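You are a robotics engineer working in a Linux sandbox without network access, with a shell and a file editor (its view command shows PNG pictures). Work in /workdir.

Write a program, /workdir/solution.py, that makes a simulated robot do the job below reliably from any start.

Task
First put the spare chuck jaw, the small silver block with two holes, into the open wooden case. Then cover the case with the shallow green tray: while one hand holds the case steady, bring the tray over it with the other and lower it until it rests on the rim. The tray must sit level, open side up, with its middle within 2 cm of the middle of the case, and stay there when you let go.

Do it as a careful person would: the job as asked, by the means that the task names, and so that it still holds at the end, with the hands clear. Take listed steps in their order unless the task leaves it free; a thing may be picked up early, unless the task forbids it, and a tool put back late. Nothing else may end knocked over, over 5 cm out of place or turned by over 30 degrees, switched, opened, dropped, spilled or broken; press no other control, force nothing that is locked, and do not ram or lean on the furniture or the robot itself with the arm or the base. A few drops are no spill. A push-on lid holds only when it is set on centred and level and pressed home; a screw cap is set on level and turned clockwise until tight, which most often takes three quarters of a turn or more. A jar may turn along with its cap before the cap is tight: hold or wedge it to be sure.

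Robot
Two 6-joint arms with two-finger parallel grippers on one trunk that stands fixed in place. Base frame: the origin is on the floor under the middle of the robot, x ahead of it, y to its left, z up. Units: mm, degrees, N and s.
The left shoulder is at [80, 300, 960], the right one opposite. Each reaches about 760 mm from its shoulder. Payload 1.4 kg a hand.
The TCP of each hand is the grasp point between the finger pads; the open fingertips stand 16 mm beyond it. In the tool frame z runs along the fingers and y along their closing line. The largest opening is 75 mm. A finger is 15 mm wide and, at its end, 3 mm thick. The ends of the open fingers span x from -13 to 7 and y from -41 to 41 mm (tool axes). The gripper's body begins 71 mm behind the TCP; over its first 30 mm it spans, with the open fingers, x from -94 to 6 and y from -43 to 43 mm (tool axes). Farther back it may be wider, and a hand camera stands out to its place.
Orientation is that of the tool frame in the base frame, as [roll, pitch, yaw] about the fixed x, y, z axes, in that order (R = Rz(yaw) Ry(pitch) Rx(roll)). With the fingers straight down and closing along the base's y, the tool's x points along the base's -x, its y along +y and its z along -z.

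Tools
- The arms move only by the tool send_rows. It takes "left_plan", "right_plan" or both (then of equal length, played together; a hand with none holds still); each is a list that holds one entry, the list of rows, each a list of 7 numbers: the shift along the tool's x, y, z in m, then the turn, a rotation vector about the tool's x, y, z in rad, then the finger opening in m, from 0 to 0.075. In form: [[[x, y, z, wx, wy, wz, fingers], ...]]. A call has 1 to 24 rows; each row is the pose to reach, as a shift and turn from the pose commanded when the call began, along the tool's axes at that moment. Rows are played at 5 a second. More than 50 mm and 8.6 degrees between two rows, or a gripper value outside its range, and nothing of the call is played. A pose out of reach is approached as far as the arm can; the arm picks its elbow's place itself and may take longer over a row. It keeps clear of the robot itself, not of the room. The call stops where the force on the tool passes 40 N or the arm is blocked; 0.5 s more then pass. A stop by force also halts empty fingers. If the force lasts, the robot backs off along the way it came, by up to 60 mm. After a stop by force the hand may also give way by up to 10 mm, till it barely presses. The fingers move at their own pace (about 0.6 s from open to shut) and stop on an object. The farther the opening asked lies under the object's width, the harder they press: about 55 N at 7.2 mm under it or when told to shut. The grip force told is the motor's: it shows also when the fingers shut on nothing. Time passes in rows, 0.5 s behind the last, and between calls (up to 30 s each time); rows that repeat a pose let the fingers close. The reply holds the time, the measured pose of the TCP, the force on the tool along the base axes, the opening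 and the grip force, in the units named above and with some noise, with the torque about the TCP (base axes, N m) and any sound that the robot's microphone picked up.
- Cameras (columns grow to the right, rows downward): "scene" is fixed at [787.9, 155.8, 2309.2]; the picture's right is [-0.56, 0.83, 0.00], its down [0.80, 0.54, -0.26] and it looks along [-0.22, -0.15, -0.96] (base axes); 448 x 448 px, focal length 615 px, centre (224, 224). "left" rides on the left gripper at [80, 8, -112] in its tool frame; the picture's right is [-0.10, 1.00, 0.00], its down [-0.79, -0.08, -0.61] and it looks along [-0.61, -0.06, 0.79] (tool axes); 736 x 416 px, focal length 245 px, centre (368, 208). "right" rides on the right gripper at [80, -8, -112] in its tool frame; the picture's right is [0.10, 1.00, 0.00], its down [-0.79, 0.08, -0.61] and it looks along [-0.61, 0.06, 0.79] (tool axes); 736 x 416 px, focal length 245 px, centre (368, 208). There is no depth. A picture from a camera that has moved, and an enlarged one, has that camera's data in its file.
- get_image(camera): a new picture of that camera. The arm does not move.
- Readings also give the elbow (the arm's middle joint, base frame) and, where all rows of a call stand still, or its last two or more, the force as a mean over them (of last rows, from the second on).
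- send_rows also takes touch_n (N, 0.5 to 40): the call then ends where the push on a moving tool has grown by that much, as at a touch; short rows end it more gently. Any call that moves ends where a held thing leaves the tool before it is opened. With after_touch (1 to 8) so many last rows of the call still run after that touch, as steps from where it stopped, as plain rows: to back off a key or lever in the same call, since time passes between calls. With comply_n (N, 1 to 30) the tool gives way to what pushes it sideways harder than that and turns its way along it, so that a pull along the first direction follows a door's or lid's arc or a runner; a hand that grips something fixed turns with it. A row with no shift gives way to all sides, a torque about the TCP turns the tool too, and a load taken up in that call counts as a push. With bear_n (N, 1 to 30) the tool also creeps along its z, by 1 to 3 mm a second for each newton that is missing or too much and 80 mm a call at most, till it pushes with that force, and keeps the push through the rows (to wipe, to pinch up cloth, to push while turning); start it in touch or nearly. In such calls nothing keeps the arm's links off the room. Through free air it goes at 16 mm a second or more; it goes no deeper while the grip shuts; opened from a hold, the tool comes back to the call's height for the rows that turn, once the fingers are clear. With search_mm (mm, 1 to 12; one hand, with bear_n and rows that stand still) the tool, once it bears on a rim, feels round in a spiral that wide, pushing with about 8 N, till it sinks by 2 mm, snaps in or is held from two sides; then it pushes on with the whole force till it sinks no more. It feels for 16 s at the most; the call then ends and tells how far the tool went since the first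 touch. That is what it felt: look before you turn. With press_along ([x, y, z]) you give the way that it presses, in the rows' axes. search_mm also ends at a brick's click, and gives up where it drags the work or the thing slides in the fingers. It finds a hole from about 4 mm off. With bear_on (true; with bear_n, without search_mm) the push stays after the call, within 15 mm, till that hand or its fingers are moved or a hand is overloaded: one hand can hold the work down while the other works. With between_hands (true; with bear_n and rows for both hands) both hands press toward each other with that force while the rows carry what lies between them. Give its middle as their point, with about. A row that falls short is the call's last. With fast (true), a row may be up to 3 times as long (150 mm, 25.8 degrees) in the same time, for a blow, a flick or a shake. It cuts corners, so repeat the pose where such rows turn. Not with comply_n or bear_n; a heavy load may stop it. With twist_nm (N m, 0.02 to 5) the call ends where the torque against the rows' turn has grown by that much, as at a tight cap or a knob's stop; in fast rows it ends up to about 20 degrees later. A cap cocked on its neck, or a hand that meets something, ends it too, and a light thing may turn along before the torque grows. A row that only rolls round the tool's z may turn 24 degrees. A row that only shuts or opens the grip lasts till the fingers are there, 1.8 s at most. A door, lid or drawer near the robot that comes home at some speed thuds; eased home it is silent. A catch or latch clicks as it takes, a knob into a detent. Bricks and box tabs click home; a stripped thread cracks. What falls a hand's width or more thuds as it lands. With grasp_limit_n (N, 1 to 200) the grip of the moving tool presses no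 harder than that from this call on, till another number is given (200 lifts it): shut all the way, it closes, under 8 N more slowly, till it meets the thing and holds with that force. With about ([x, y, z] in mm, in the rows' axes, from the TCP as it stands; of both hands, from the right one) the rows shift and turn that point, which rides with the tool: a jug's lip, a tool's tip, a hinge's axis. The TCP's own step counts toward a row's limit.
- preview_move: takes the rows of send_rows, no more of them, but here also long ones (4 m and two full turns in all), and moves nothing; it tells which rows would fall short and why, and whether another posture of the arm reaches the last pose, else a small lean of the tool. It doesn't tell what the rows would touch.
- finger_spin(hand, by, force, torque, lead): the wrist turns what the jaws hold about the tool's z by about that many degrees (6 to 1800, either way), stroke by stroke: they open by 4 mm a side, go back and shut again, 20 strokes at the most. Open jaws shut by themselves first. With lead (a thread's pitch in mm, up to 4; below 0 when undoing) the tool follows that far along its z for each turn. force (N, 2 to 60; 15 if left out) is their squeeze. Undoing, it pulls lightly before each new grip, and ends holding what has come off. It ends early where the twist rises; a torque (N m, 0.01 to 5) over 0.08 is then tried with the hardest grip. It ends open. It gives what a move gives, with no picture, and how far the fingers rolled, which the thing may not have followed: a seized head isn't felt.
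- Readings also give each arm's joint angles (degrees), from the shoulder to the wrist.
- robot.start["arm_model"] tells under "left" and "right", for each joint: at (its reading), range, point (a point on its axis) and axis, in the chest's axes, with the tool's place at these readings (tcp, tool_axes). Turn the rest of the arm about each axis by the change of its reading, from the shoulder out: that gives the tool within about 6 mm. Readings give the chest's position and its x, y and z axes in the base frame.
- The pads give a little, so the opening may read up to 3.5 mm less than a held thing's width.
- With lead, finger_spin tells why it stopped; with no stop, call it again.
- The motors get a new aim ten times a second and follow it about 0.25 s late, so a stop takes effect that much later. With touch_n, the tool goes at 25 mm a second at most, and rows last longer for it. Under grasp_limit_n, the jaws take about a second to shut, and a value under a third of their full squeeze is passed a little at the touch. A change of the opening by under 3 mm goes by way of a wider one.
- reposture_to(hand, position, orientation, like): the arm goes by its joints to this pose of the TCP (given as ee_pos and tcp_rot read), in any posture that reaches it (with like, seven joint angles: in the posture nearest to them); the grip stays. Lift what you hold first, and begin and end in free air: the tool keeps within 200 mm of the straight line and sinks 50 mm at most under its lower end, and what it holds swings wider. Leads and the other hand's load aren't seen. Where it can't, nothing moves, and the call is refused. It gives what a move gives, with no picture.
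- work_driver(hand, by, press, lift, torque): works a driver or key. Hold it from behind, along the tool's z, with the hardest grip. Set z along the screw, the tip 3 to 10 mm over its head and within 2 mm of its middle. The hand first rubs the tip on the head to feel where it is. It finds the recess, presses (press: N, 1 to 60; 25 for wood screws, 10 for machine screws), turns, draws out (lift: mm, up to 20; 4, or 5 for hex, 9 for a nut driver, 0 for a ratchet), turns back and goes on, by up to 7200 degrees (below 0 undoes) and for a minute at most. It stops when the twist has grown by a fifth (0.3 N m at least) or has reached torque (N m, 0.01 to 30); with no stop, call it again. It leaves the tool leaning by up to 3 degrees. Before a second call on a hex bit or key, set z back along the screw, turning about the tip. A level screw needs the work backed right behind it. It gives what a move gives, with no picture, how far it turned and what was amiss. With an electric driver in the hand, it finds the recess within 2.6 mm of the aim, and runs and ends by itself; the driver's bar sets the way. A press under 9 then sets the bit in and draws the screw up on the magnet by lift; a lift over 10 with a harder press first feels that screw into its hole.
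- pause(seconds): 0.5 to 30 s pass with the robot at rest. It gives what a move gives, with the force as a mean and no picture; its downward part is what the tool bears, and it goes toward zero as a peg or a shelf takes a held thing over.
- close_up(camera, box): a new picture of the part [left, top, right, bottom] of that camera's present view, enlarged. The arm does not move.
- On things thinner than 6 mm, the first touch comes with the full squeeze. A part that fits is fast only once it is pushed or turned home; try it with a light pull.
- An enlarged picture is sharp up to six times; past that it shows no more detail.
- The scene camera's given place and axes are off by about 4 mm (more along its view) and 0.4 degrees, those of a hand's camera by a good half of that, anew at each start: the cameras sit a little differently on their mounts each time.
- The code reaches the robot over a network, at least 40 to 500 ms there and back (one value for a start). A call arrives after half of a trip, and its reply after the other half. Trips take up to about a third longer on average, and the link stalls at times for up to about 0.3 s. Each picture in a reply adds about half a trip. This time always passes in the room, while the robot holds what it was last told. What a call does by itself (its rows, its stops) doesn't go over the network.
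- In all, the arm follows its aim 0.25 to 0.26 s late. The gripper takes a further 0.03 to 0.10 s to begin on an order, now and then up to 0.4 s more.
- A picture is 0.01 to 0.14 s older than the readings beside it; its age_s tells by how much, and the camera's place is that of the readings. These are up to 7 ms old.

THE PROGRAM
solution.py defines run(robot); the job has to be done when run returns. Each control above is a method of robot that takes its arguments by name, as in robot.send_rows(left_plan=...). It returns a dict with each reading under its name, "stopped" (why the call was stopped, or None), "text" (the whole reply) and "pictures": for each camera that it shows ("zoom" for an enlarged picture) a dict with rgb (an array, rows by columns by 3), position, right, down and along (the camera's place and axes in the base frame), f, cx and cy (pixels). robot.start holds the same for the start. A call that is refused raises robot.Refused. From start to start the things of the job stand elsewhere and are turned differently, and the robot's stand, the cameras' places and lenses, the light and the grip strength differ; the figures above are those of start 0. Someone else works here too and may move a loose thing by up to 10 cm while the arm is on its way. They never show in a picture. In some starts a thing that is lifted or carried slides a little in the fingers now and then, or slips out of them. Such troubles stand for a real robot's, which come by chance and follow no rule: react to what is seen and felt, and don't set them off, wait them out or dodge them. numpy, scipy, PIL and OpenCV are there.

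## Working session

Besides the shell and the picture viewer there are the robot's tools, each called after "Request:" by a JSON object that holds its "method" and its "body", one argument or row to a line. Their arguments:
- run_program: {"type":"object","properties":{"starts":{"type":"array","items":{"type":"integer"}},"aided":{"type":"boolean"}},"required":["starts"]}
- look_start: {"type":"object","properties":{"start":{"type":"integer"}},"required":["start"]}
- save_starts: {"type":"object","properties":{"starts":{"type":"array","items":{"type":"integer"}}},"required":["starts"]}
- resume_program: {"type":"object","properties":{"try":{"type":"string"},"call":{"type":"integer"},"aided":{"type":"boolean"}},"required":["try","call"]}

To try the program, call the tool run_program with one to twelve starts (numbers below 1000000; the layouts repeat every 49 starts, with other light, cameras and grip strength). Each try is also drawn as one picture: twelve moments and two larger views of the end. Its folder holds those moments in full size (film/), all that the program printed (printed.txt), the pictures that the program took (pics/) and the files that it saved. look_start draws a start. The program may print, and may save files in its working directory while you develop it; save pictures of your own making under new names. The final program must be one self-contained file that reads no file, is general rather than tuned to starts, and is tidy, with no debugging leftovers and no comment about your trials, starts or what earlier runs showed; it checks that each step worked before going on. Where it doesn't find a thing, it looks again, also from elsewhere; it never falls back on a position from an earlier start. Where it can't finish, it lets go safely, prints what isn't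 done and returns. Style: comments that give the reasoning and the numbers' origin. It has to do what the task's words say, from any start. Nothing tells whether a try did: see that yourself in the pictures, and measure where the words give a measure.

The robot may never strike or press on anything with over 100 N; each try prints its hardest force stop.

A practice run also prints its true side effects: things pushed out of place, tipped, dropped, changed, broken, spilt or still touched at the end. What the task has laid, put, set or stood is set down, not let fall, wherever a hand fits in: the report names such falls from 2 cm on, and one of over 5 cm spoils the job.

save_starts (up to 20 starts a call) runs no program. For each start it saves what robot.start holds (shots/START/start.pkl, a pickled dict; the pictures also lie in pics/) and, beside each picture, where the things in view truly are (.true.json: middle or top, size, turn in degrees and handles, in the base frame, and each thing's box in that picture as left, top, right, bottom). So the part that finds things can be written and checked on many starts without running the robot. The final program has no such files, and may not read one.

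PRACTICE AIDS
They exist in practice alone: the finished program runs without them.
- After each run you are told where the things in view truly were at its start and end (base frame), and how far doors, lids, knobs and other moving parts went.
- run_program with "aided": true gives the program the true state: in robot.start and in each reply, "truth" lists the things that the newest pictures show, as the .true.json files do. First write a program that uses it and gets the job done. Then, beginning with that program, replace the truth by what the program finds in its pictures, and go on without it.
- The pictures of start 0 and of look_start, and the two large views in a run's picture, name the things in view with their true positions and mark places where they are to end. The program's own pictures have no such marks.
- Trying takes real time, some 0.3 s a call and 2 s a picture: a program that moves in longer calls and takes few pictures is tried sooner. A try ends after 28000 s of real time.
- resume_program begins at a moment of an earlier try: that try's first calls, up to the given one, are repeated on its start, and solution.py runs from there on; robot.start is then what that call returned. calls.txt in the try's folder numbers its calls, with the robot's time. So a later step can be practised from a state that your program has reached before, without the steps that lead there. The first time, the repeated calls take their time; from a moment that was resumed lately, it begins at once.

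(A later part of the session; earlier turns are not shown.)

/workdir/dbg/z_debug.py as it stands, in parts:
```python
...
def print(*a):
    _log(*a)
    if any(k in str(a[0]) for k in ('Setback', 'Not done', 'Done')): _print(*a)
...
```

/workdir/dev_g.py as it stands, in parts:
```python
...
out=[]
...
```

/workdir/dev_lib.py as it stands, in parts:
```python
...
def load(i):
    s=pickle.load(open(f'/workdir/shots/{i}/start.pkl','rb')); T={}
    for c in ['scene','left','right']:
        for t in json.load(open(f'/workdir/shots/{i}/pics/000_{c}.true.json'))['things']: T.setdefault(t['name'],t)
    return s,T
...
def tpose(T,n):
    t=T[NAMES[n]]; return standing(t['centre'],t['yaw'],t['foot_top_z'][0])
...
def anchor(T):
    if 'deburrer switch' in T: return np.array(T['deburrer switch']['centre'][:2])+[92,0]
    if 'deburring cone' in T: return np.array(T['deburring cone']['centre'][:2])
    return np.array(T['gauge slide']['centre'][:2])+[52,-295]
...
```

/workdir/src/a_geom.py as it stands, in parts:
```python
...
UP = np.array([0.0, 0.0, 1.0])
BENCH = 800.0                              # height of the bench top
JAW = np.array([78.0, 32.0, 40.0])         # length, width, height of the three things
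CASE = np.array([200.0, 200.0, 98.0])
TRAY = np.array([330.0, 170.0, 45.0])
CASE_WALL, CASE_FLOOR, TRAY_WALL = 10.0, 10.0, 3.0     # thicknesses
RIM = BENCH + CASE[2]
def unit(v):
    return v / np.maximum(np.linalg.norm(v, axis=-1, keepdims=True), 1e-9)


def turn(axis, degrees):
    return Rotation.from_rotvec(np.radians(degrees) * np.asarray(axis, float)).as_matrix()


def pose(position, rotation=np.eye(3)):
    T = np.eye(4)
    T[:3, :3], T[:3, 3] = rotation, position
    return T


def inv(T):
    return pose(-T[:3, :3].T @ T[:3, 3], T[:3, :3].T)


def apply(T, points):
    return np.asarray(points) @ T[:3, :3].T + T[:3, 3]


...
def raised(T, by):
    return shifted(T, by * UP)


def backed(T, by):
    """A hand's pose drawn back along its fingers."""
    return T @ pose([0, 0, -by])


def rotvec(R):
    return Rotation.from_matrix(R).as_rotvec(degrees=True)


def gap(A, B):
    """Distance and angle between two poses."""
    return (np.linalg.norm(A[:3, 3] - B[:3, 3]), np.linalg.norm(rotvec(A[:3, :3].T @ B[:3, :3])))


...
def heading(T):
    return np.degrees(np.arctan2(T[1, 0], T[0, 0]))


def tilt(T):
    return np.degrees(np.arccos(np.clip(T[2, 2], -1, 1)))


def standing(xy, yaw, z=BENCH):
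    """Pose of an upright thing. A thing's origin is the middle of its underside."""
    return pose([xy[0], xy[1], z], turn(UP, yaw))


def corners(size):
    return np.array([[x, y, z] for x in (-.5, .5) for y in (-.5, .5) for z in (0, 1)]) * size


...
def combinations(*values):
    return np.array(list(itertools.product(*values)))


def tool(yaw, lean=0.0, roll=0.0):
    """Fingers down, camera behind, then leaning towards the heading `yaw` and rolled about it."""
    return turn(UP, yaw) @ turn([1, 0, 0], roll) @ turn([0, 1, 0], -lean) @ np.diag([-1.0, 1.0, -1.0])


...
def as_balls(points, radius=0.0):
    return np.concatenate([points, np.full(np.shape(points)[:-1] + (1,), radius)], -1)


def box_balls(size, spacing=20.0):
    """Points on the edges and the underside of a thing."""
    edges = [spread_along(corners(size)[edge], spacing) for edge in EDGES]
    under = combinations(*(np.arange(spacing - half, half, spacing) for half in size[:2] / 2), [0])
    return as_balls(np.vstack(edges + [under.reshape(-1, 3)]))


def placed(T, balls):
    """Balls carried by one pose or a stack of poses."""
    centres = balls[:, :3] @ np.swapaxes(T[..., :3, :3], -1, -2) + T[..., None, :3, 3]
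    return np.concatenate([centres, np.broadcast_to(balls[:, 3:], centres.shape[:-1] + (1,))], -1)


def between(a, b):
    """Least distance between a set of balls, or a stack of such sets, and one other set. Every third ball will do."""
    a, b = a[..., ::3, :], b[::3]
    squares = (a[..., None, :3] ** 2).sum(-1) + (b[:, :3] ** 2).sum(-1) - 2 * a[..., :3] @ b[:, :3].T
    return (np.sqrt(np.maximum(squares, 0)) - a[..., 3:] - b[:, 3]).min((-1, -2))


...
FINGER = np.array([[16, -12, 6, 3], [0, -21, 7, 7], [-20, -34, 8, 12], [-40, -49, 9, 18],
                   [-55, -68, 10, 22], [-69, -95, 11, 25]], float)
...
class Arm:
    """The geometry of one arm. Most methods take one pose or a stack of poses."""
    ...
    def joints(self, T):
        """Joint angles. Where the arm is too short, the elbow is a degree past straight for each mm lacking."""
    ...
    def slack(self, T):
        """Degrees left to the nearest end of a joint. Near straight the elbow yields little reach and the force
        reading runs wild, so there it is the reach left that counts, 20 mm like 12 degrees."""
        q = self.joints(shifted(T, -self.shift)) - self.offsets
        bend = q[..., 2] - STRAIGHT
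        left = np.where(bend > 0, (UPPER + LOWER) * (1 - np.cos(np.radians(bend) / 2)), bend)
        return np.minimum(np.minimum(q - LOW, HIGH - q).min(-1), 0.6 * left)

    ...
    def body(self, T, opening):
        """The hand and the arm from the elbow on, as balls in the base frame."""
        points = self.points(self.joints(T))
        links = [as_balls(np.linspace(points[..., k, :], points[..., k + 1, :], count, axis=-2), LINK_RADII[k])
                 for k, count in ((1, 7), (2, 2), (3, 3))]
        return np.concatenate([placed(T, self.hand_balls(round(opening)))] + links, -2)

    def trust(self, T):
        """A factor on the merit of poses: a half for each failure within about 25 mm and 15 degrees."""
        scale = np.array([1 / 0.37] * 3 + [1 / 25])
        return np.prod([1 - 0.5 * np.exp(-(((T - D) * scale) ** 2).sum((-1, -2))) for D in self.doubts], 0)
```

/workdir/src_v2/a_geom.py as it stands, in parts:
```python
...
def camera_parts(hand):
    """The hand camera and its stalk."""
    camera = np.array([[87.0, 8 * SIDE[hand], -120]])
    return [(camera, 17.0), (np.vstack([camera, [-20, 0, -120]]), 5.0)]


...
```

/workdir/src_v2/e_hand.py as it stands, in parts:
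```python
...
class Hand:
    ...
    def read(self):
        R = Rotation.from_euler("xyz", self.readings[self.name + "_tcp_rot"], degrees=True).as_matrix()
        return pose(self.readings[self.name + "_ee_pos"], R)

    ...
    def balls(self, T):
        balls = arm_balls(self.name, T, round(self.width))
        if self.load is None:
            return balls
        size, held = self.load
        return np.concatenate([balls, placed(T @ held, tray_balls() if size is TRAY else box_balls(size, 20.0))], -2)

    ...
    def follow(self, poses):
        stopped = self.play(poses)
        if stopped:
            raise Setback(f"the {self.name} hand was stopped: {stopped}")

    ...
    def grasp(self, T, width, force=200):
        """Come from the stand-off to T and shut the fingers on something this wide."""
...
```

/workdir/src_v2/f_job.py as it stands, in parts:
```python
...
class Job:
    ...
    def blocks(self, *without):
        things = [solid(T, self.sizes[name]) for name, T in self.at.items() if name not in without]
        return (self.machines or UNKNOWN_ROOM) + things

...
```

```bash
cd /workdir && python3 - <<'EOF'
import re
p='src/a_geom.py'; s=open(p).read()
s=s.replace('''def pose(position, rotation=np.eye(3)):''','''def turn_between(a, b):
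    """The least turn that takes direction a to direction b."""
    axis = np.cross(a, b)
    return turn(unit(axis), np.degrees(np.arctan2(np.linalg.norm(axis), np.dot(a, b))))


def pose(position, rotation=np.eye(3)):''')
open(p,'w').write(s)
EOF
cat > src/c_plan.py <<'EOF'


# ---------------------------------------------------------------- what is in the way

class Block:
    """An upright prism with a rounded rectangle for its foot, solid or just a wall round that foot."""

    def __init__(self, T, size, top, wall=0.0, rounding=0.0):
        self.T = standing(T[:2, 3], heading(T), 0.0)
        self.half, self.top, self.wall, self.rounding = np.array(size[:2]) / 2, top, wall, rounding

    def distance(self, balls):
        local = apply(inv(self.T), balls[..., :3])
        over = abs(local[..., :2]) - self.half + self.rounding
        x, y = over[..., 0], over[..., 1]
        flat = np.hypot(np.maximum(x, 0), np.maximum(y, 0)) + np.minimum(np.maximum(x, y), 0) - self.rounding
        if self.wall:
            flat = abs(flat + self.wall / 2) - self.wall / 2
        above = local[..., 2] - self.top
        inside = np.minimum(np.maximum(flat, above), 0)
        return np.hypot(np.maximum(flat, 0), np.maximum(above, 0)) + inside - balls[..., 3]


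def clearance(balls, blocks):
    return np.min([block.distance(balls).min(-1) for block in blocks], 0)


def solid(T, size, more=0.0):
    top = apply(T, corners(size))[:, 2].max() + more
    return Block(T, size, top, rounding=9.0 if size is TRAY else 0.0)


# The machines are bolted down, so they keep their places relative to the deburrer's axis.
# Each is x, y, length in x, length in y, top, rounding, as measured in pictures.
MACHINES = ((0, 0, 104, 104, 942, 52),         # deburrer
            (0, 0, 130, 130, 814, 0),          # its foot
            (-58, 0, 50, 64, 876, 0),          # its switch box
            (-94, 0, 28, 36, 860, 0),          # its switch
            (-75, 295, 20, 20, 893, 10),       # the length gauge's knob
            (-50, 295, 84, 32, 862, 0),        # its slide
            (-48, 455, 106, 410, 816, 0),      # its plate
            (-78, 590, 46, 110, 848, 0),       # its display
            (10, 800, 174, 224, 822, 0),       # parts scale
            (330, 300, 420, 1500, 1300, 0),    # tube rack, press and all else at the back
            (-300, -680, 1200, 400, 1500, 0))  # the lathe's control panel to the right
ROBOT_BEAM = Block(np.eye(4), (220, 770), 925)
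RIM_LEVEL = Block(np.eye(4), (5000, 5000), RIM)


def machine_blocks(axis):
    return [Block(standing(axis + (x, y), 0), (dx, dy), top, rounding=r)
            for x, y, dx, dy, top, r in MACHINES] + [ROBOT_BEAM]


def bench_edge(blocks):
    """The x of the bench's near edge: 380 mm in front of the deburrer, which is the first of the blocks."""
    return blocks[0].T[0, 3] - 380


def resting(T, blocks):
    """How the tray lies at the place and heading of T: on the plane that passes over all that is under it
    and is lowest at its middle. Its outer 10 mm do not count, as its place is known no better."""
    flat = standing(T[:2, 3], heading(T), 0.0)
    under = combinations(*(np.linspace(10 - half, half - 10, 21) for half in TRAY[:2] / 2), [0])
    heights = np.max([np.where(block.distance(as_balls(apply(flat, under))) < 0, block.top, BENCH)
                      for block in blocks if block.top <= RIM], 0)
    *slope, z = linprog(UP, A_ub=-(under + UP), b_ub=-heights, bounds=(None, None)).x
    return flat @ pose(z * UP, turn_between(UP, UP - [*slope, 0]))


# ---------------------------------------------------------------- choosing grasps

# A calibrated hand arrives within about 5 mm; each open finger is given twice that and a little more.
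JAW_PLAY, CASE_OPEN, TRAY_OPEN = 12.0, 34.0, 38.0
JAW_LOOSE = 9.0        # play of each finger on letting go inside the case
CASE_LOOSE = 24.0      # opening to let go of the case: the inner finger moves towards the tray
OVER_RIM = 30.0        # height at which hands and loads pass over the case's rim
STAND_OFF = 52.0       # a hand stops and looks this far before a grasp, its fingertips still above the thing
LIFT = 45.0            # a load goes straight up first; the soft arm takes some 25 mm of that to get it off the bench
GOOD_SLACK = 12.0      # the motors' readings are off by up to 5 degrees, so this much is wanted from a joint's end
REGRASP = 0.7          # what is left of a plan's merit if it needs a second grasp on the jaw
TWISTS, ROLLS = (0, -12, 12, -24, 24, -36, 36), (0, -9, 9, -18, 18, -27, 27)      # of a hand on the jaw


def grade(*shares):
    """Merit of a choice from its margins, each as a share of the wanted one. The worst counts most.
    It is 1.1 at best, and a choice with none above 0 cannot be carried out."""
    shares = np.clip(np.broadcast_arrays(*shares), -5.0, 1.0)
    return shares.min(0) * (1 + 0.1 * shares.mean(0))


def reach(arm, *poses):
    """The least margin of the joints at these poses, as a share of the wanted one."""
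    return np.min([arm.slack(T) for T in poses], 0) / GOOD_SLACK


def reach_in(arm, T):
    """That margin on the way in to a grasp and up from it."""
    return reach(arm, backed(T, STAND_OFF), T, raised(T, LIFT))


def pick_merit(arm, T, opening, blocks):
    """Merit of hand poses for taking a thing off the bench or standing it there."""
    back = backed(T, STAND_OFF)
    free = np.minimum(clearance(arm.body(T, opening), blocks), clearance(arm.body(back, opening), blocks))
    return grade(reach_in(arm, T), free / 16) * arm.trust(back)


def loose_opening(size):
    return TRAY_OPEN if size is TRAY else size[1] + 2 * JAW_PLAY


def plan_spot(arm, held, size, near, blocks, suits=lambda spots: 1.1):
    """Where to stand a load on the bench, given the hand's pose in its frame: merit and the load's pose.
    Spots close to the pose `near` are preferred, and `suits` may grade them for what is to follow."""
    choices = combinations(range(-200, 201, 40), range(-200, 201, 40), range(-180, 180, 30))
    spots = np.array([standing(near[:2, 3] + (x, y), heading(near) + yaw) for x, y, yaw in choices])
    usable = (spots[:, 0, 3] > bench_edge(blocks) + 60) & (reach_in(arm, spots @ held) > 0)
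    if not usable.any():
        return 0.0, None
    spots, (x, y, yaw) = spots[usable], choices[usable].T
    merit = np.minimum(pick_merit(arm, spots @ held, loose_opening(size), blocks), suits(spots))
    merit = np.minimum(merit, grade(clearance(placed(spots, box_balls(size)), blocks) / 25))
    merit *= np.exp(-np.hypot(x, y) / 1500 - abs(yaw) / 1500)
    return merit.max(), spots[merit.argmax()]


def squared(G):
    """A grasp in the jaw's frame once the fingers have shut, which turns and shifts the jaw square between them."""
    return pose(G[:3, 3] * [1, 0, 1], turn_between(G[:3, 1], [0, np.sign(G[1, 1]), 0]) @ G[:3, :3])


def jaw_grasps(size):
    """Grasps across the jaw's width, in its frame, with the width that the fingers have to clear and a factor
    on their merit. In a tight spot or at the end of its reach a hand may come twisted or rolled, and towards one
    end. The grasps that differ only in twist and roll follow each other, the square one first."""
    places = (0, -12, 12, -22, 22) if size[0] > 60 else (0,)
    choices = combinations((0, 180), (-15, 0, 10, 20, 28, 35, 42, 48), places, TWISTS, ROLLS)
    grasps = np.array([pose([x, 0, size[2] - 14], tool(yaw + twist, lean, roll)) for yaw, lean, x, twist, roll in choices])
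    # The part of the jaw's two sides that lies between the fingers, give or take 3 mm, is centred between them.
    sides = combinations(np.linspace(-.5, .5, 21), (-.5, .5), np.linspace(0, 1, 11)) * size
    x, y, z = np.moveaxis((sides - grasps[:, None, :3, 3]) @ grasps[:, :3, :3], -1, 0)
    least, most = (np.interp(-z, -FINGER[:, 0], FINGER[:, k]) for k in (1, 2))
    y = np.ma.masked_where((z > FINGER[0, 0] + 3) | (x < least - 3) | (x > most + 3), y)
    low, high = y.min(1).data, y.max(1).data
    grasps[:, :3, 3] += grasps[:, :3, 1] * (low + high)[:, None] / 2
    # The lower fingertip stays 7 mm over the bench.
    tips = placed(grasps, as_balls(combinations(FINGER[0, 1:3], (-35, 35), FINGER[0, :1])))
    grasps[:, 2, 3] += np.maximum(7 - tips[..., 2].min(1), 0)
    _, lean, x, twist, roll = abs(choices.T)
    return grasps, high - low, np.exp(-lean / 500 - x / 150 - twist / 100 - roll / 70)


def over_rim(T):
    """Where a hand is before it lowers the jaw to the case's floor, with the hand then at T."""
    return raised(T, CASE[2] - CASE_FLOOR + OVER_RIM)


def plan_jaw_place(arm, held, size, case, blocks):
    """Where in the case to stand the jaw, given the hand's pose in the jaw's frame: merit and the jaw's pose."""
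    choices = combinations((0, -16, 16, -32, 32), (0, -16, 16, -32, 32), range(0, 360, 15))
    places = case @ np.array([standing((x, y), yaw, CASE_FLOOR) for x, y, yaw in choices])
    margin = reach(arm, places @ held, over_rim(places @ held))
    usable = margin > 0.3 * np.clip(margin.max(), 0, 1)
    if not usable.any():
        return 0.0, None
    places, (x, y, _) = places[usable], choices[usable].T
    walls = Block(case, CASE, RIM, CASE_WALL)
    free = np.minimum(clearance(arm.body(places @ held, size[1] + 2 * JAW_LOOSE), [walls] + blocks),
                      clearance(placed(places, box_balls(size, 80.0)), [walls]))
    merit = grade(margin[usable], free / 22) * np.exp(-np.hypot(x, y) / 2000) * arm.trust(over_rim(places @ held))
    return merit.max(), places[merit.argmax()]


def rank_picks(arms, poses, spans, ease, blocks):
    """The better ways to take the jaw up with a hand at one of these poses, best first: merit, arm, number, opening."""
    picks, best = [], 0.0
    for opening, arm in itertools.product((58.0, 66.0, 75.0, 52.0, 46.0), arms):
        play = (opening - spans) / 2 / JAW_PLAY
        hope = grade(play, reach_in(arm, poses)) * ease
        worth = np.flatnonzero((play < 1.5) & (hope > 0.6 * best))
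        if len(worth):
            merit = np.minimum(hope[worth], pick_merit(arm, poses[worth], opening, blocks) * ease[worth])
            picks += [(m, arm, k, opening) for m, k in zip(merit, worth) if m > 0]
            best = max(best, merit.max())
    return sorted(picks, key=lambda pick: -pick[0])


JawPlan = collections.namedtuple("JawPlan", "merit hand grasp opening spot", defaults=(0.0,) + (None,) * 4)


def plan_jaw(arms, jaw, size, case, blocks):
    """How to get the jaw into the case. If no one grasp suits both its place and the case,
    the plan has a spot on the bench at which to stand it for a second grasp."""
    grasps, spans, ease = jaw_grasps(size)
    around = blocks + [solid(case, CASE)]
    picks = rank_picks(arms, jaw @ grasps, spans, ease, around)

    @functools.lru_cache(None)
    def place_merit(arm, k):
        return plan_jaw_place(arm, grasps[k], size, case, blocks)[0]

    best = JawPlan()
    for merit, arm, k, opening in picks:
        if merit <= best.merit:
            break
        merit = min(merit, place_merit(arm, k - k % (len(TWISTS) * len(ROLLS))) * ease[k])
        if merit > best.merit:
            best = JawPlan(merit, arm, grasps[k], opening)
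    if picks and picks[0][0] * REGRASP > best.merit:
        merit, arm, k, opening = picks[0]
        seconds = [(other, pose((size[2] - 14) * UP, tool(0, lean))) for other in arms for lean in (10, 28)]
        merits = [plan_jaw_place(other, second, size, case, blocks)[0] for other, second in seconds]
        other, second = seconds[np.argmax(merits)]
        between_grasps, spot = plan_spot(arm, squared(grasps[k]), size, jaw, around,
                                         lambda spots: pick_merit(other, spots @ second, loose_opening(size), around))
        merit = min(merit, max(merits), between_grasps) * REGRASP
        if merit > best.merit:
            best = JawPlan(merit, arm, grasps[k], opening, spot)
    return best


def tray_picks(arm, tray, blocks):
    """Pinches on a long wall of the tray, in its frame, and their merits. The middle is best, as the tray's weight
    cannot swing it between the pads there. For reach the hand leans along the wall, and takes hold nearer its end."""
    choices = combinations((-1, 1), (0, 180), (-10, 0, 10, 20, 28, 35, 42, 50), (0, 25, 50, 75, 100))
    grasps = np.array([pose([back if yaw else -back, side * (TRAY[1] / 2 - 2.5), 27.0], tool(yaw, lean))
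                       for side, yaw, lean, back in choices])
    camera = placed(grasps, as_balls(*arm.camera_parts[0]))
    merit = np.minimum(pick_merit(arm, tray @ grasps, TRAY_OPEN, blocks),
                       grade(clearance(camera, [solid(np.eye(4), TRAY)]) / 10))
    return grasps, merit, np.exp(-choices[:, 3] / 150 - abs(choices[:, 2]) / 700)


def case_holds():
    """Pinches on a wall of the case next to a corner: a tray laid askew leaves that corner free.
    The hand leans out over the corner, so that the fingers' thick parts stay away from the tray.
    The fingertips reach 17 mm under the rim, and the fingers clear the next wall's rim by 6 mm."""
    holds = []
    for wall, end, lean in itertools.product((0, 90, 180, 270), (-1, 1), (36, 44, 52)):
        cos, tan = np.cos(np.radians(lean)), np.tan(np.radians(lean))
        tip = [end * (CASE[0] / 2 - CASE_WALL - 17 * tan - 6 / cos), (CASE[1] - CASE_WALL) / 2, CASE[2] - 17]
        holds.append(standing((0, 0), wall, 0) @ pose(tip, tool(90 + 90 * end, lean)) @ pose([-6, 0, -16]))
    return np.array(holds)


CoverPlan = collections.namedtuple("CoverPlan", "merit grasp final hold", defaults=(0.0,) + (None,) * 3)


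def plan_cover(left, right, tray, case, blocks):
    """Choose together the left hand's grasp in the tray's frame, the tray's final pose
    and the right hand's hold in the case's frame."""
    grasps, pick, ease = tray_picks(left, tray, blocks + [solid(case, CASE)])
    finals = np.array([standing(case[:2, 3], yaw, RIM) for yaw in range(0, 360, 5)])
    T = finals[:, None] @ grasps
    # The gauge's knob ends just under the rim; the tray may pass over it, but rather not.
    under = clearance(placed(finals, box_balls(TRAY)), blocks)[:, None]
    carry = grade(reach(left, T, raised(T, OVER_RIM), backed(T, STAND_OFF)), 0.55 + under / 40, under / 4)
    carry = np.minimum(carry * left.trust(raised(T, OVER_RIM)), pick) * ease
    carry *= np.exp(-np.array([[gap(tray, final)[1]] for final in finals]) / 3000)

    holds = case_holds()
    holding = right.body(case @ holds, CASE_WALL)
    hold = pick_merit(right, case @ holds, CASE_OPEN, blocks + [solid(tray, TRAY, CASE[2] + OVER_RIM)])
    beside = np.array([clearance(holding, [solid(final, TRAY, 8)]) for final in finals])
    steady = np.minimum(grade(beside / 14), hold)

    carry, steady = np.maximum(carry, 0)[:, :, None], np.maximum(steady, 0)[:, None, :]
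    hope = np.minimum(carry, steady) * (1 + 0.1 * (carry + steady))
    best = CoverPlan()
    for f, g, h in zip(*np.unravel_index(np.argsort(-hope, axis=None)[:2000], hope.shape)):
        if hope[f, g, h] <= best.merit:
            break
        carrying = left.body(T[f, g], TRAY_OPEN)
        merit = hope[f, g, h] * min(1.0, between(carrying, holding[h]) / 70, clearance(carrying, blocks) / 14)
        if merit > best.merit:
            best = CoverPlan(merit, grasps[g], finals[f], holds[h])
    return best
EOF
mkdir -p old && mv src/e_hand.py src/f_job.py old/ && mv dev_t[1-7].py dev_t1[0-7].py dev_g.py dev_ik.py dev_kin.py dev_list.py old/
cat > dev_t8.py <<'EOF'
from dev_lib import *
import time,sys
from multiprocessing import Pool
def lean(G): return np.degrees(np.arctan2(-(G[:2,2]@unit(G[:2,0])),-G[2,2]))
def one(i):
    s,T=load(i); B=machine_blocks(anchor(T)); jaw,case,tray=[tpose(T,n) for n in ('jaw','case','tray')]
    arms=[Arm('left'),Arm('right')]
    t0=time.process_time(); p=plan_jaw(arms,jaw,JAW,case,B+[solid(tray,TRAY)]); t1=time.process_time()
    o=f'{i:2d} jaw {p.merit:.2f} '
    if p.hand:
        g=p.grasp; q=squared(g); r=rotvec(g[:3,:3]@q[:3,:3].T)
        o+=f'{p.hand.name[0]} lean {lean(q):3.0f} roll {r[0]:3.0f} tw {r[2]:3.0f} x {g[0,3]:3.0f} op {p.opening:.0f} {"" if p.spot is None else p.spot[:2,3]}'
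    o+=f' {t1-t0:.1f}s'
    c=plan_cover(*arms,tray,case,B); t2=time.process_time()
    o+=f' | cover {c.merit:.2f}'
    if c.merit>0: o+=f' lean {lean(c.grasp):3.0f} at {c.grasp[:2,3]} final {heading(c.final):.0f} {t2-t1:.1f}s'
    R=resting(tray,B+[solid(case,CASE)])
    if tilt(R)>0.1 or R[2,3]>800.1: o+=f' REST {R[2,3]:.0f} {tilt(R):.1f}'
    return min(p.merit,c.merit),o
with Pool(4) as P:
    for k,(m,o) in enumerate(P.map(one,range(49))):
        if m<0.8 or k<3 or 'REST' in o: print(o)
EOF
nproc; export OMP_NUM_THREADS=1 OPENBLAS_NUM_THREADS=1; time python3 dev_t8.py
```

```text
2
 0 jaw 0.91 r lean  20 roll   0 tw  -0 x  22 op 58  1.8s | cover 1.07 lean  28 at [  0.  -82.5] final 175 0.2s
 1 jaw 1.05 r lean  20 roll   0 tw   0 x   0 op 58  2.0s | cover 0.93 lean  20 at [  0.  -82.5] final -160 0.3s
 2 jaw 0.97 r lean  28 roll  -0 tw  -0 x   0 op 58  1.8s | cover 0.70 lean  35 at [ 25.  -82.5] final 145 0.2s
 3 jaw 0.62 r lean  10 roll -18 tw  -0 x -22 op 66  3.4s | cover 1.25 lean  35 at [  0.  -82.5] final -125 0.2s
 6 jaw 0.72 l lean  35 roll  -0 tw  -0 x   0 op 52  3.6s | cover 0.97 lean  20 at [  0.  -82.5] final 120 0.2s
 9 jaw 0.76 r lean  20 roll -18 tw   0 x   0 op 66  2.1s | cover 1.26 lean  10 at [  0.  -82.5] final 160 0.2s
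11 jaw 1.05 r lean  20 roll   0 tw   0 x   0 op 58  2.3s | cover 0.44 lean  35 at [ 25.  -82.5] final 160 0.2s
18 jaw 0.73 r lean  35 roll   0 tw   0 x   0 op 58  2.5s | cover 1.27 lean  20 at [  0.  -82.5] final -135 0.1s
21 jaw 0.73 r lean  20 roll -18 tw  -0 x  12 op 66  2.1s | cover 1.21 lean  35 at [  0.  -82.5] final 140 0.2s
23 jaw 0.74 r lean  28 roll  18 tw  -0 x  -0 op 66  1.3s | cover 1.23 lean  20 at [  0.  -82.5] final 135 0.2s
25 jaw 0.73 r lean  35 roll   0 tw   0 x   0 op 58  2.8s | cover 1.24 lean  20 at [  0.  -82.5] final 145 0.1s
28 jaw 0.73 l lean  10 roll  27 tw  -0 x   0 op 75  2.8s | cover 0.81 lean  10 at [  0.  -82.5] final 145 0.2s
30 jaw 0.54 r lean  35 roll  18 tw  -0 x  -0 op 66  0.9s | cover 1.23 lean  20 at [  0.  -82.5] final 130 0.2s
31 jaw 0.98 r lean  28 roll   0 tw   0 x   0 op 58  2.0s | cover 0.14 lean  42 at [-50.  -82.5] final -35 0.3s
34 jaw 0.52 r lean  35 roll -18 tw   0 x   0 op 75 [464. -67.] 1.7s | cover 1.22 lean  28 at [  0.  -82.5] final 135 0.1s
36 jaw 0.80 l lean  28 roll   0 tw   0 x -22 op 58  4.0s | cover 0.79 lean  28 at [  0.  -82.5] final 150 0.2s
37 jaw 0.61 r lean  28 roll  -0 tw  24 x -21 op 75  1.7s | cover 0.99 lean  35 at [  0.  -82.5] final 145 0.2s
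38 jaw 0.73 l lean  10 roll -27 tw  -0 x   0 op 75  3.2s | cover 1.28 lean  -0 at [  0.  -82.5] final -135 0.1s
41 jaw 0.49 l lean  35 roll -18 tw   0 x   0 op 58  3.1s | cover 1.23 lean  20 at [  0.  -82.5] final 125 0.1s
42 jaw 0.73 r lean  35 roll  -0 tw  -0 x   0 op 58  1.8s | cover 1.25 lean  -0 at [  0.  -82.5] final -115 0.2s
43 jaw 0.73 r lean  35 roll  -0 tw  -0 x   0 op 58  3.1s | cover 1.13 lean  28 at [  0.  -82.5] final 155 0.2s
44 jaw 0.75 r lean  20 roll  18 tw  -0 x -12 op 75  1.6s | cover 1.00 lean  35 at [-25.   82.5] final -35 0.2s
45 jaw 0.71 r lean  28 roll  -9 tw   0 x   0 op 66  2.6s | cover 1.24 lean  20 at [  0.  -82.5] final 145 0.1s
47 jaw 0.67 r lean  28 roll   0 tw   0 x   0 op 58 [484. -62.] 1.8s | cover 0.79 lean  28 at [  0.  -82.5] final 150 0.2s
real	1m1.511s
user	1m51.782s
sys	0m8.111s
```

```bash
cd /workdir && export OMP_NUM_THREADS=1 OPENBLAS_NUM_THREADS=1; cat > dev_a.py <<'EOF'
from dev_lib import *
for i in (2,11,31,41,34,47,30,18,6):
    s,T=load(i); B=machine_blocks(anchor(T)); jaw,case,tray=[tpose(T,n) for n in ('jaw','case','tray')]
    print(i,'jaw',jaw[:2,3],round(heading(jaw)),'case',case[:2,3],round(heading(case)),'tray',tray[:2,3],round(heading(tray)),'axis',anchor(T))
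    L,R=Arm('left'),Arm('right')
    if i in (2,11,31):
        c=plan_cover(L,R,tray,case,B)
        for n,a,P in (('pick',L,tray@c.grasp),('final',L,c.final@c.grasp),('hold',R,case@c.hold)):
            print('  ',n,a.joints(P),[round(float(a.slack(x)),1) for x in (backed(P,52),P,raised(P,45))])
        g,p,e=tray_picks(L,tray,B+[solid(case,CASE)])
        print('   picks',[(g[k][:2,3].tolist(),round(heading(g[k])),round(180-tilt(g[k])),round(p[k],2)) for k in np.argsort(-p*e)[:8]])
    else:
        p=plan_jaw([L,R],jaw,JAW,case,B+[solid(tray,TRAY)]); a=p.hand;P=jaw@p.grasp
        print('   pick',a.name,a.joints(P),[round(float(a.slack(x)),1) for x in (backed(P,52),P,raised(P,45))], clearance(a.body(P,p.opening),B+[solid(case,CASE)]).round())
        m,pl=plan_jaw_place(a,squared(p.grasp),JAW,case,B); P=pl@squared(p.grasp)
        print('   place',round(m,2),a.joints(P),[round(float(a.slack(x)),1) for x in (P,over_rim(P))], clearance(a.body(P,50),[Block(case,CASE,RIM,10)]).round())
EOF
python3 dev_a.py
```

```text
2 jaw [ 564. -333.] -174 case [538. -54.] -96 tray [548. 311.] -90 axis [ 740. -190.]
   pick [ -10.3   40.    87.2   59.9   34.4 -102.5] [10.7, 15.5, 15.5]
   final [-27.6  49.5  50.7  45.   -4.3   6.1] [21.0, 16.0, 4.6]
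   hold [ 29.7  12.1 123.7  -2.  -27.3  23.8] [48.4, 51.3, 57.2]
   picks [([0.0, -82.5], 180, 0, np.float64(1.1)), ([0.0, -82.5], 0, 0, np.float64(1.1)), ([0.0, -82.5], 180, 10, np.float64(1.1)), ([0.0, -82.5], 180, 10, np.float64(1.1)), ([0.0, -82.5], 0, 10, np.float64(1.1)), ([0.0, -82.5], 0, 10, np.float64(1.1)), ([0.0, -82.5], 0, 20, np.float64(1.1)), ([0.0, -82.5], 180, 20, np.float64(1.1))]
11 jaw [ 463. -354.] 37 case [ 507. -140.] 92 tray [462. 321.] -90 axis [ 740. -340.]
   pick [ -11.2   23.7  113.8   50.3   34.2 -103.6] [8.4, 14.4, 14.4]
   final [-40.1  51.3  47.2  48.2  11.4 -16.7] [17.2, 13.1, 1.8]
   hold [ 10.9   5.8 122.5  16.1  -5.2   7.2] [52.8, 52.5, 59.7]
   picks [([0.0, -82.5], 180, 0, np.float64(1.1)), ([0.0, -82.5], 0, 0, np.float64(1.1)), ([0.0, -82.5], 180, 10, np.float64(1.1)), ([0.0, -82.5], 180, 10, np.float64(1.1)), ([0.0, -82.5], 0, 10, np.float64(1.1)), ([0.0, -82.5], 0, 10, np.float64(1.1)), ([0.0, -82.5], 0, 20, np.float64(1.1)), ([0.0, -82.5], 180, 20, np.float64(1.1))]
31 jaw [ 460. -272.] 8 case [562. -95.] -68 tray [582. 254.] -90 axis [ 790. -190.]
   pick [ 10.6  49.2  72.9  67.3 -41.1 104.2] [7.5, 13.8, 12.4]
   final [-48.1  49.8  53.2  35.7   8.7  -9.8] [27.3, 18.1, 7.4]
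   hold [  8.5  21.6 106.7   8.5   9.4  -9.8] [64.2, 68.3, 69.8]
   picks [([0.0, -82.5], 180, 0, np.float64(1.1)), ([0.0, -82.5], 0, 0, np.float64(1.1)), ([0.0, -82.5], 180, 10, np.float64(1.1)), ([0.0, -82.5], 180, 10, np.float64(1.1)), ([0.0, -82.5], 0, 10, np.float64(1.1)), ([0.0, -82.5], 0, 10, np.float64(1.1)), ([0.0, -82.5], 0, 20, np.float64(1.1)), ([0.0, -82.5], 180, 20, np.float64(1.1))]
41 jaw [568. -70.] 9 case [453. 124.] 2 tray [448. 526.] -90 axis [ 740. -190.]
   pick left [-36.6  63.2  48.   32.   13.5 -46.9] [25.8, 13.7, 7.8] 18.0
   place 1.02 [-14.5  32.   96.7  40.1 -33.4  70.2] [47.8, 23.3] 21.0
34 jaw [624. -67.] 84 case [485. 108.] 171 tray [424. 484.] -90 axis [ 740. -190.]
   pick right [ 19.5  60.4  52.4  35.7  24.1 -63.3] [25.3, 17.5, 11.3] 22.0
   place 0.49 [ 41.7  51.5  65.3  30.7  13.7 -20.3] [30.8, 6.5] 10.0
47 jaw [ 564. -142.] 65 case [540. 149.] -180 tray [430. 455.] -90 axis [ 740. -190.]
   pick right [ 14.1  53.6  62.3  45.6  21.4 -47.4] [28.0, 27.4, 20.2] 29.0Traceback (most recent call last):
  File "/workdir/dev_a.py", line 15, in <module>
    m,pl=plan_jaw_place(a,squared(p.grasp),JAW,case,B); P=pl@squared(p.grasp)
                                                          ~~^~~~~~~~~~~~~~~~~
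ValueError: matmul: Input operand 0 does not have enough dimensions (has 0, gufunc core with signature (n?,k),(k,m?)->(n?,m?) requires 1)
```

```bash
cd /workdir && export OMP_NUM_THREADS=1 OPENBLAS_NUM_THREADS=1; python3 - <<'EOF'
p='src/c_plan.py'; s=open(p).read()
a=s.index('def tray_picks('); b=s.index('def case_holds(')
s=s[:a]+'''def tray_grasps(arm):
    """Pinches on a long wall of the tray, in its frame, and a factor on their merit. The middle is best, as the
    tray's weight cannot swing it between the pads there. For reach the hand leans along the wall, and takes hold
    nearer its own end; that brings its camera down, which has to stay off the tray."""
    choices = combinations((-1, 1), (0, 180), (-10, 0, 10, 20, 28, 35, 42, 50), (0, 25, 50, 75, 100))
    grasps = np.array([pose([back if yaw else -back, side * (TRAY[1] / 2 - 2.5), 27.0], tool(yaw, lean))
                       for side, yaw, lean, back in choices])
    usable = clearance(placed(grasps, as_balls(*arm.camera_parts[0])), [solid(np.eye(4), TRAY)]) > 8
    return grasps[usable], np.exp(-choices[usable, 3] / 150 - abs(choices[usable, 2]) / 700)


'''+s[b:]
a=s.index('CoverPlan = ')
s=s[:a]+'''# The grasp is in the tray's frame, the hold in the case's. A plan with no hold has its goal on the bench.
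TrayPlan = collections.namedtuple("TrayPlan", "merit grasp goal hold", defaults=(0.0,) + (None,) * 3)


def plan_tray_move(arm, tray, near, blocks, next_grasp=None):
    """How to stand the tray on the bench near a pose, and so that it suits the next grasp if one is given."""
    def suits(spots):
        return 1.1 if next_grasp is None else pick_merit(arm, spots @ next_grasp, TRAY_OPEN, blocks)

    grasps, ease = tray_grasps(arm)
    pick = pick_merit(arm, tray @ grasps, TRAY_OPEN, blocks) * ease
    best = TrayPlan()
    for k in np.argsort(-pick)[:8]:
        if 0.8 * pick[k] > best.merit:
            merit, spot = plan_spot(arm, grasps[k], TRAY, near, blocks, suits)
            best = max(best, TrayPlan(min(merit, pick[k]), grasps[k], spot), key=lambda plan: plan.merit)
    return best


def plan_cover(left, right, tray, case, blocks):
    """Choose together the left hand's grasp on the tray, the tray's heading on the rim and the right hand's hold.
    If the grasp that reaches the case cannot be had where the tray stands, the plan is to turn the tray first."""
    around = blocks + [solid(case, CASE)]
    grasps, ease = tray_grasps(left)
    goals = np.array([standing(case[:2, 3], yaw, RIM) for yaw in range(0, 360, 5)])
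    T = goals[:, None] @ grasps
    # The gauge's knob ends just under the rim; the tray may pass over it, but rather not.
    under = clearance(placed(goals, box_balls(TRAY)), blocks)[:, None]
    lay = grade(reach(left, T, raised(T, OVER_RIM), backed(T, STAND_OFF)), 0.55 + under / 40, under / 4)
    lay *= left.trust(raised(T, OVER_RIM)) * np.exp(-np.array([[gap(tray, goal)[1]] for goal in goals]) / 3000)

    holds = case_holds()
    holding = right.body(case @ holds, CASE_WALL)
    hold = pick_merit(right, case @ holds, CASE_OPEN, blocks + [solid(tray, TRAY, CASE[2] + OVER_RIM)])
    beside = np.array([clearance(holding, [solid(goal, TRAY, 8)]) for goal in goals])
    steady = np.maximum(np.minimum(grade(beside / 14), hold), 0)[:, None, :]

    def best_with(pick):
        carry = np.maximum(np.minimum(lay, pick) * ease, 0)[:, :, None]
        hope = np.minimum(carry, steady) * (1 + 0.1 * (carry + steady))
        best = TrayPlan()
        for t, g, h in zip(*np.unravel_index(np.argsort(-hope, axis=None)[:2000], hope.shape)):
            if hope[t, g, h] <= best.merit:
                break
            carrying = left.body(T[t, g], TRAY_OPEN)
            merit = hope[t, g, h] * min(1.0, between(carrying, holding[h]) / 70, clearance(carrying, blocks) / 14)
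            if merit > best.merit:
                best = TrayPlan(merit, grasps[g], goals[t], holds[h])
        return best

    direct, ideal = best_with(pick_merit(left, tray @ grasps, TRAY_OPEN, around)), best_with(1.1)
    if ideal.merit * REGRASP > direct.merit:
        move = plan_tray_move(left, tray, tray, around, ideal.grasp)
        if move.merit * REGRASP > direct.merit:
            return move
    return direct
'''
s=s.replace("# what is left of a plan's merit if it needs a second grasp on the jaw","# what is left of a plan's merit if it needs a second grasp")
open(p,'w').write(s)
EOF
cat > dev_mc.py <<'EOF'
from dev_lib import *
import time,sys
from multiprocessing import Pool
def lean(G): return np.degrees(np.arctan2(-(G[:2,2]@unit(G[:2,0])),-G[2,2]))
what=sys.argv[1]; N=int(sys.argv[2])
def one(i):
    s,T=load(i); B=machine_blocks(anchor(T)); at0={n:tpose(T,n) for n in ('jaw','case','tray')}; sizes=dict(jaw=JAW,case=CASE,tray=TRAY)
    arms=[Arm('left'),Arm('right')]; rng=np.random.default_rng(i); out=[]
    for k in range(N):
        at=dict(at0); n='case' if what=='cover' or k%2 else 'jaw'
        for _ in range(100):
            if k==0: break
            r,w=rng.uniform(50,100),rng.uniform(0,6.28)
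            P=standing(at0[n][:2,3]+r*np.array([np.cos(w),np.sin(w)]),heading(at0[n])+rng.uniform(-12,12))
            if P[0,3]>bench_edge(B)+(90 if n=='case' else 45) and clearance(placed(P,box_balls(sizes[n])),B+[solid(at0[m],sizes[m]) for m in at0 if m!=n])>8: at[n]=P; break
        jaw,case,tray=at['jaw'],at['case'],at['tray']
        if what=='cover':
            c=plan_cover(*arms,tray,case,B); o=f'{i:2d}.{k} case {case[:2,3].round()} '
            if c.merit>0 and c.hold is None:
                o+=f'MOVE {c.merit:.2f} {c.goal[:2,3].round()} {heading(c.goal):.0f} -> '; c=plan_cover(*arms,c.goal,case,B)
            o+=f'{c.merit:.2f}'
            if c.merit>0: o+=f' lean {lean(c.grasp):3.0f} at {c.grasp[:2,3]} goal {heading(c.goal):.0f} {"AGAIN" if c.hold is None else ""}'
            out.append((c.merit,o))
        else:
            p=plan_jaw(arms,jaw,JAW,case,B+[solid(tray,TRAY)]); o=f'{i:2d}.{k} {n} jaw {jaw[:2,3].round()} case {case[:2,3].round()} {p.merit:.2f} '
            if p.hand:
                g=p.grasp; q=squared(g); r=rotvec(g[:3,:3]@q[:3,:3].T)
                o+=f'{p.hand.name[0]} lean {lean(q):3.0f} roll {r[0]:3.0f} tw {r[2]:3.0f} x {g[0,3]:3.0f} op {p.opening:.0f} {"" if p.spot is None else p.spot[:2,3].round()}'
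            out.append((p.merit,o))
    return out
with Pool(2) as P: R=sum(P.map(one,range(49)),[])
for m,o in R:
    if m<0.4 or 'MOVE' in o: print(o)
print(len(R),np.histogram([m for m,o in R],[-9,0.001,0.2,0.4,0.6,0.8,2])[0])
EOF
time python3 dev_mc.py cover 7
```

```text
 0.1 case [ 491. -130.] MOVE 1.06 [438. 242.] -90 -> 1.02 lean  35 at [-25.   82.5] goal -10 
 0.2 case [ 460. -163.] MOVE 1.06 [438. 242.] -90 -> 1.03 lean  35 at [-25.   82.5] goal -10 
 0.3 case [ 510. -172.] MOVE 1.05 [438. 282.] -60 -> 0.86 lean  42 at [-50.   82.5] goal -25 
 0.4 case [ 509. -128.] MOVE 1.06 [438. 242.] -90 -> 0.93 lean  35 at [-25.   82.5] goal -10 
 0.5 case [ 528. -131.] MOVE 1.05 [438. 282.] -60 -> 0.86 lean  35 at [-50.   82.5] goal -15 
 0.6 case [ 498. -130.] MOVE 1.06 [438. 242.] -90 -> 1.02 lean  35 at [-25.   82.5] goal -10 
 1.2 case [ 487. -110.] MOVE 1.07 [464. 315.] -90 -> 0.98 lean  35 at [  0.  -82.5] goal -165 
 1.3 case [ 455. -142.] MOVE 1.06 [424. 235.] -90 -> 0.87 lean  35 at [-50.   82.5] goal -55 
 1.4 case [495. -97.] MOVE 1.06 [424. 235.] -90 -> 0.87 lean  35 at [-50.   82.5] goal -50 
 1.5 case [ 478. -107.] MOVE 1.07 [464. 315.] -90 -> 1.10 lean  35 at [  0.  -82.5] goal -165 
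 1.6 case [ 486. -142.] MOVE 1.05 [424. 275.] -60 -> 0.87 lean  42 at [-50.   82.5] goal -50 
 2.4 case [ 503. -117.] MOVE 1.00 [428. 311.] -60 -> 0.87 lean  42 at [-50.   82.5] goal -55 
 5.3 case [ 509. -107.] MOVE 1.07 [424. 244.] -90 -> 0.70 lean  35 at [-25.   82.5] goal -30 
 5.5 case [ 470. -129.] MOVE 1.07 [424. 244.] -90 -> 1.04 lean  35 at [-25.   82.5] goal -40 
11.0 case [ 507. -140.] MOVE 1.05 [422. 321.] -60 -> 0.87 lean  35 at [-50.   82.5] goal -30 
11.4 case [ 450. -160.] MOVE 1.05 [422. 321.] -60 -> 1.05 lean  35 at [-25.   82.5] goal -35 
13.6 case [516. -85.] MOVE 1.05 [447. 295.] -60 -> 1.04 lean  35 at [-25.   82.5] goal -30 
15.1 case [522. -67.] MOVE 1.08 [436. 282.] -60 -> 1.04 lean  35 at [-25.   82.5] goal -35 
31.0 case [562. -95.] MOVE 1.02 [502. 254.] -60 -> 0.87 lean  35 at [-50.   82.5] goal -10 
31.1 case [513. -78.] MOVE 1.02 [502. 254.] -60 -> 1.24 lean  35 at [ 0.  82.5] goal -10 
31.2 case [522. -49.] MOVE 1.02 [502. 294.] -60 -> 1.25 lean  35 at [ 0.  82.5] goal -20 
31.3 case [525. -46.] MOVE 1.02 [502. 294.] -60 -> 1.25 lean  35 at [ 0.  82.5] goal -20 
31.4 case [596. -57.] MOVE 1.02 [502. 254.] -60 -> 0.86 lean  42 at [-50.   82.5] goal -30 
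31.5 case [ 511. -113.] MOVE 1.02 [502. 254.] -60 -> 1.04 lean  35 at [-25.   82.5] goal -15 
37.1 case [524. -81.] MOVE 1.05 [453. 296.] -60 -> 1.04 lean  35 at [-25.   82.5] goal -30 
37.3 case [520. -79.] MOVE 1.05 [453. 296.] -60 -> 0.88 lean  35 at [-50.   82.5] goal -45 
37.4 case [ 511. -102.] MOVE 1.05 [453. 296.] -60 -> 0.88 lean  35 at [-50.   82.5] goal -40 
37.5 case [ 500. -114.] MOVE 1.05 [453. 296.] -60 -> 1.03 lean  35 at [-25.   82.5] goal -30 
37.6 case [521. -78.] MOVE 1.05 [453. 296.] -60 -> 0.90 lean  35 at [-25.   82.5] goal -35 
39.2 case [ 541. -126.] MOVE 1.08 [478. 306.] -60 -> 0.86 lean  42 at [-50.   82.5] goal -20 
39.5 case [ 564. -127.] MOVE 1.08 [478. 306.] -60 -> 0.86 lean  42 at [-50.   82.5] goal -15 
48.3 case [532. -51.] MOVE 1.02 [443. 298.] -60 -> 1.04 lean  35 at [-25.   82.5] goal -30 
343 [  0   0   0   0  10 333]
real	0m47.843s
user	1m26.260s
sys	0m6.902s
```

```bash
cd /workdir && export OMP_NUM_THREADS=1 OPENBLAS_NUM_THREADS=1; time python3 dev_mc.py jaw 7
```

```text
 9.1 case jaw [507. -85.] case [357.  16.] 0.37 r lean -18 roll -27 tw  11 x  11 op 75 
15.1 case jaw [ 593. -209.] case [522. -67.] 0.39 r lean  28 roll  18 tw   0 x -22 op 58 
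15.6 jaw jaw [ 542. -176.] case [450. -41.] 0.31 r lean  42 roll   9 tw   0 x -12 op 46 
21.1 case jaw [ 574. -193.] case [461. -74.] 0.28 r lean  19 roll -29 tw -33 x -20 op 75 
21.2 jaw jaw [ 497. -163.] case [498. -34.] 0.09 r lean  20 roll -18 tw  -0 x  22 op 46 
23.3 case jaw [610. -56.] case [417.  -3.] 0.36 r lean  42 roll   0 tw  -0 x  12 op 58 
30.1 case jaw [612. -32.] case [459.  67.] 0.12 r lean  42 roll   0 tw -12 x   0 op 46 
30.2 jaw jaw [663.  10.] case [443. 145.] 0.15 r lean  36 roll  28 tw -22 x  21 op 75 
31.2 jaw jaw [ 528. -254.] case [562. -95.] 0.38 r lean  35 roll   0 tw  36 x -18 op 75 
34.3 case jaw [624. -67.] case [473.  45.] 0.37 r lean  33 roll  -9 tw -24 x -21 op 66 
34.6 jaw jaw [664.  -1.] case [485. 108.] 0.17 r lean  44 roll -19 tw -23 x -21 op 66 [464. -81.]
41.4 jaw jaw [625.   5.] case [453. 124.] 0.27 r lean  41 roll   9 tw  12 x  -0 op 58 
41.5 case jaw [568. -70.] case [512.  74.] 0.31 r lean  42 roll   9 tw   0 x -12 op 46 
41.6 jaw jaw [503.  -2.] case [453. 124.] 0.04 l lean  42 roll  18 tw   0 x -22 op 46 
44.2 jaw jaw [ 678. -182.] case [493. -97.] 0.20 r lean  45 roll  10 tw  36 x  18 op 75 
44.4 jaw jaw [ 651. -194.] case [493. -97.] 0.28 r lean  13 roll  27 tw -11 x  -0 op 75 
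44.6 jaw jaw [ 665. -215.] case [493. -97.] 0.32 r lean  35 roll   0 tw  24 x   0 op 75 
47.1 case jaw [ 564. -142.] case [490. 132.] 0.34 r lean  42 roll   0 tw   0 x   0 op 58 
47.3 case jaw [ 564. -142.] case [460. 173.] 0.33 r lean  28 roll   0 tw   0 x   0 op 58 [444. -22.]
47.5 case jaw [ 564. -142.] case [526.  76.] 0.37 r lean  28 roll   0 tw   0 x   0 op 58 [ 444. -102.]
343 [  0   6  14  19  73 231]
real	6m11.568s
user	10m29.103s
sys	0m48.082s
```

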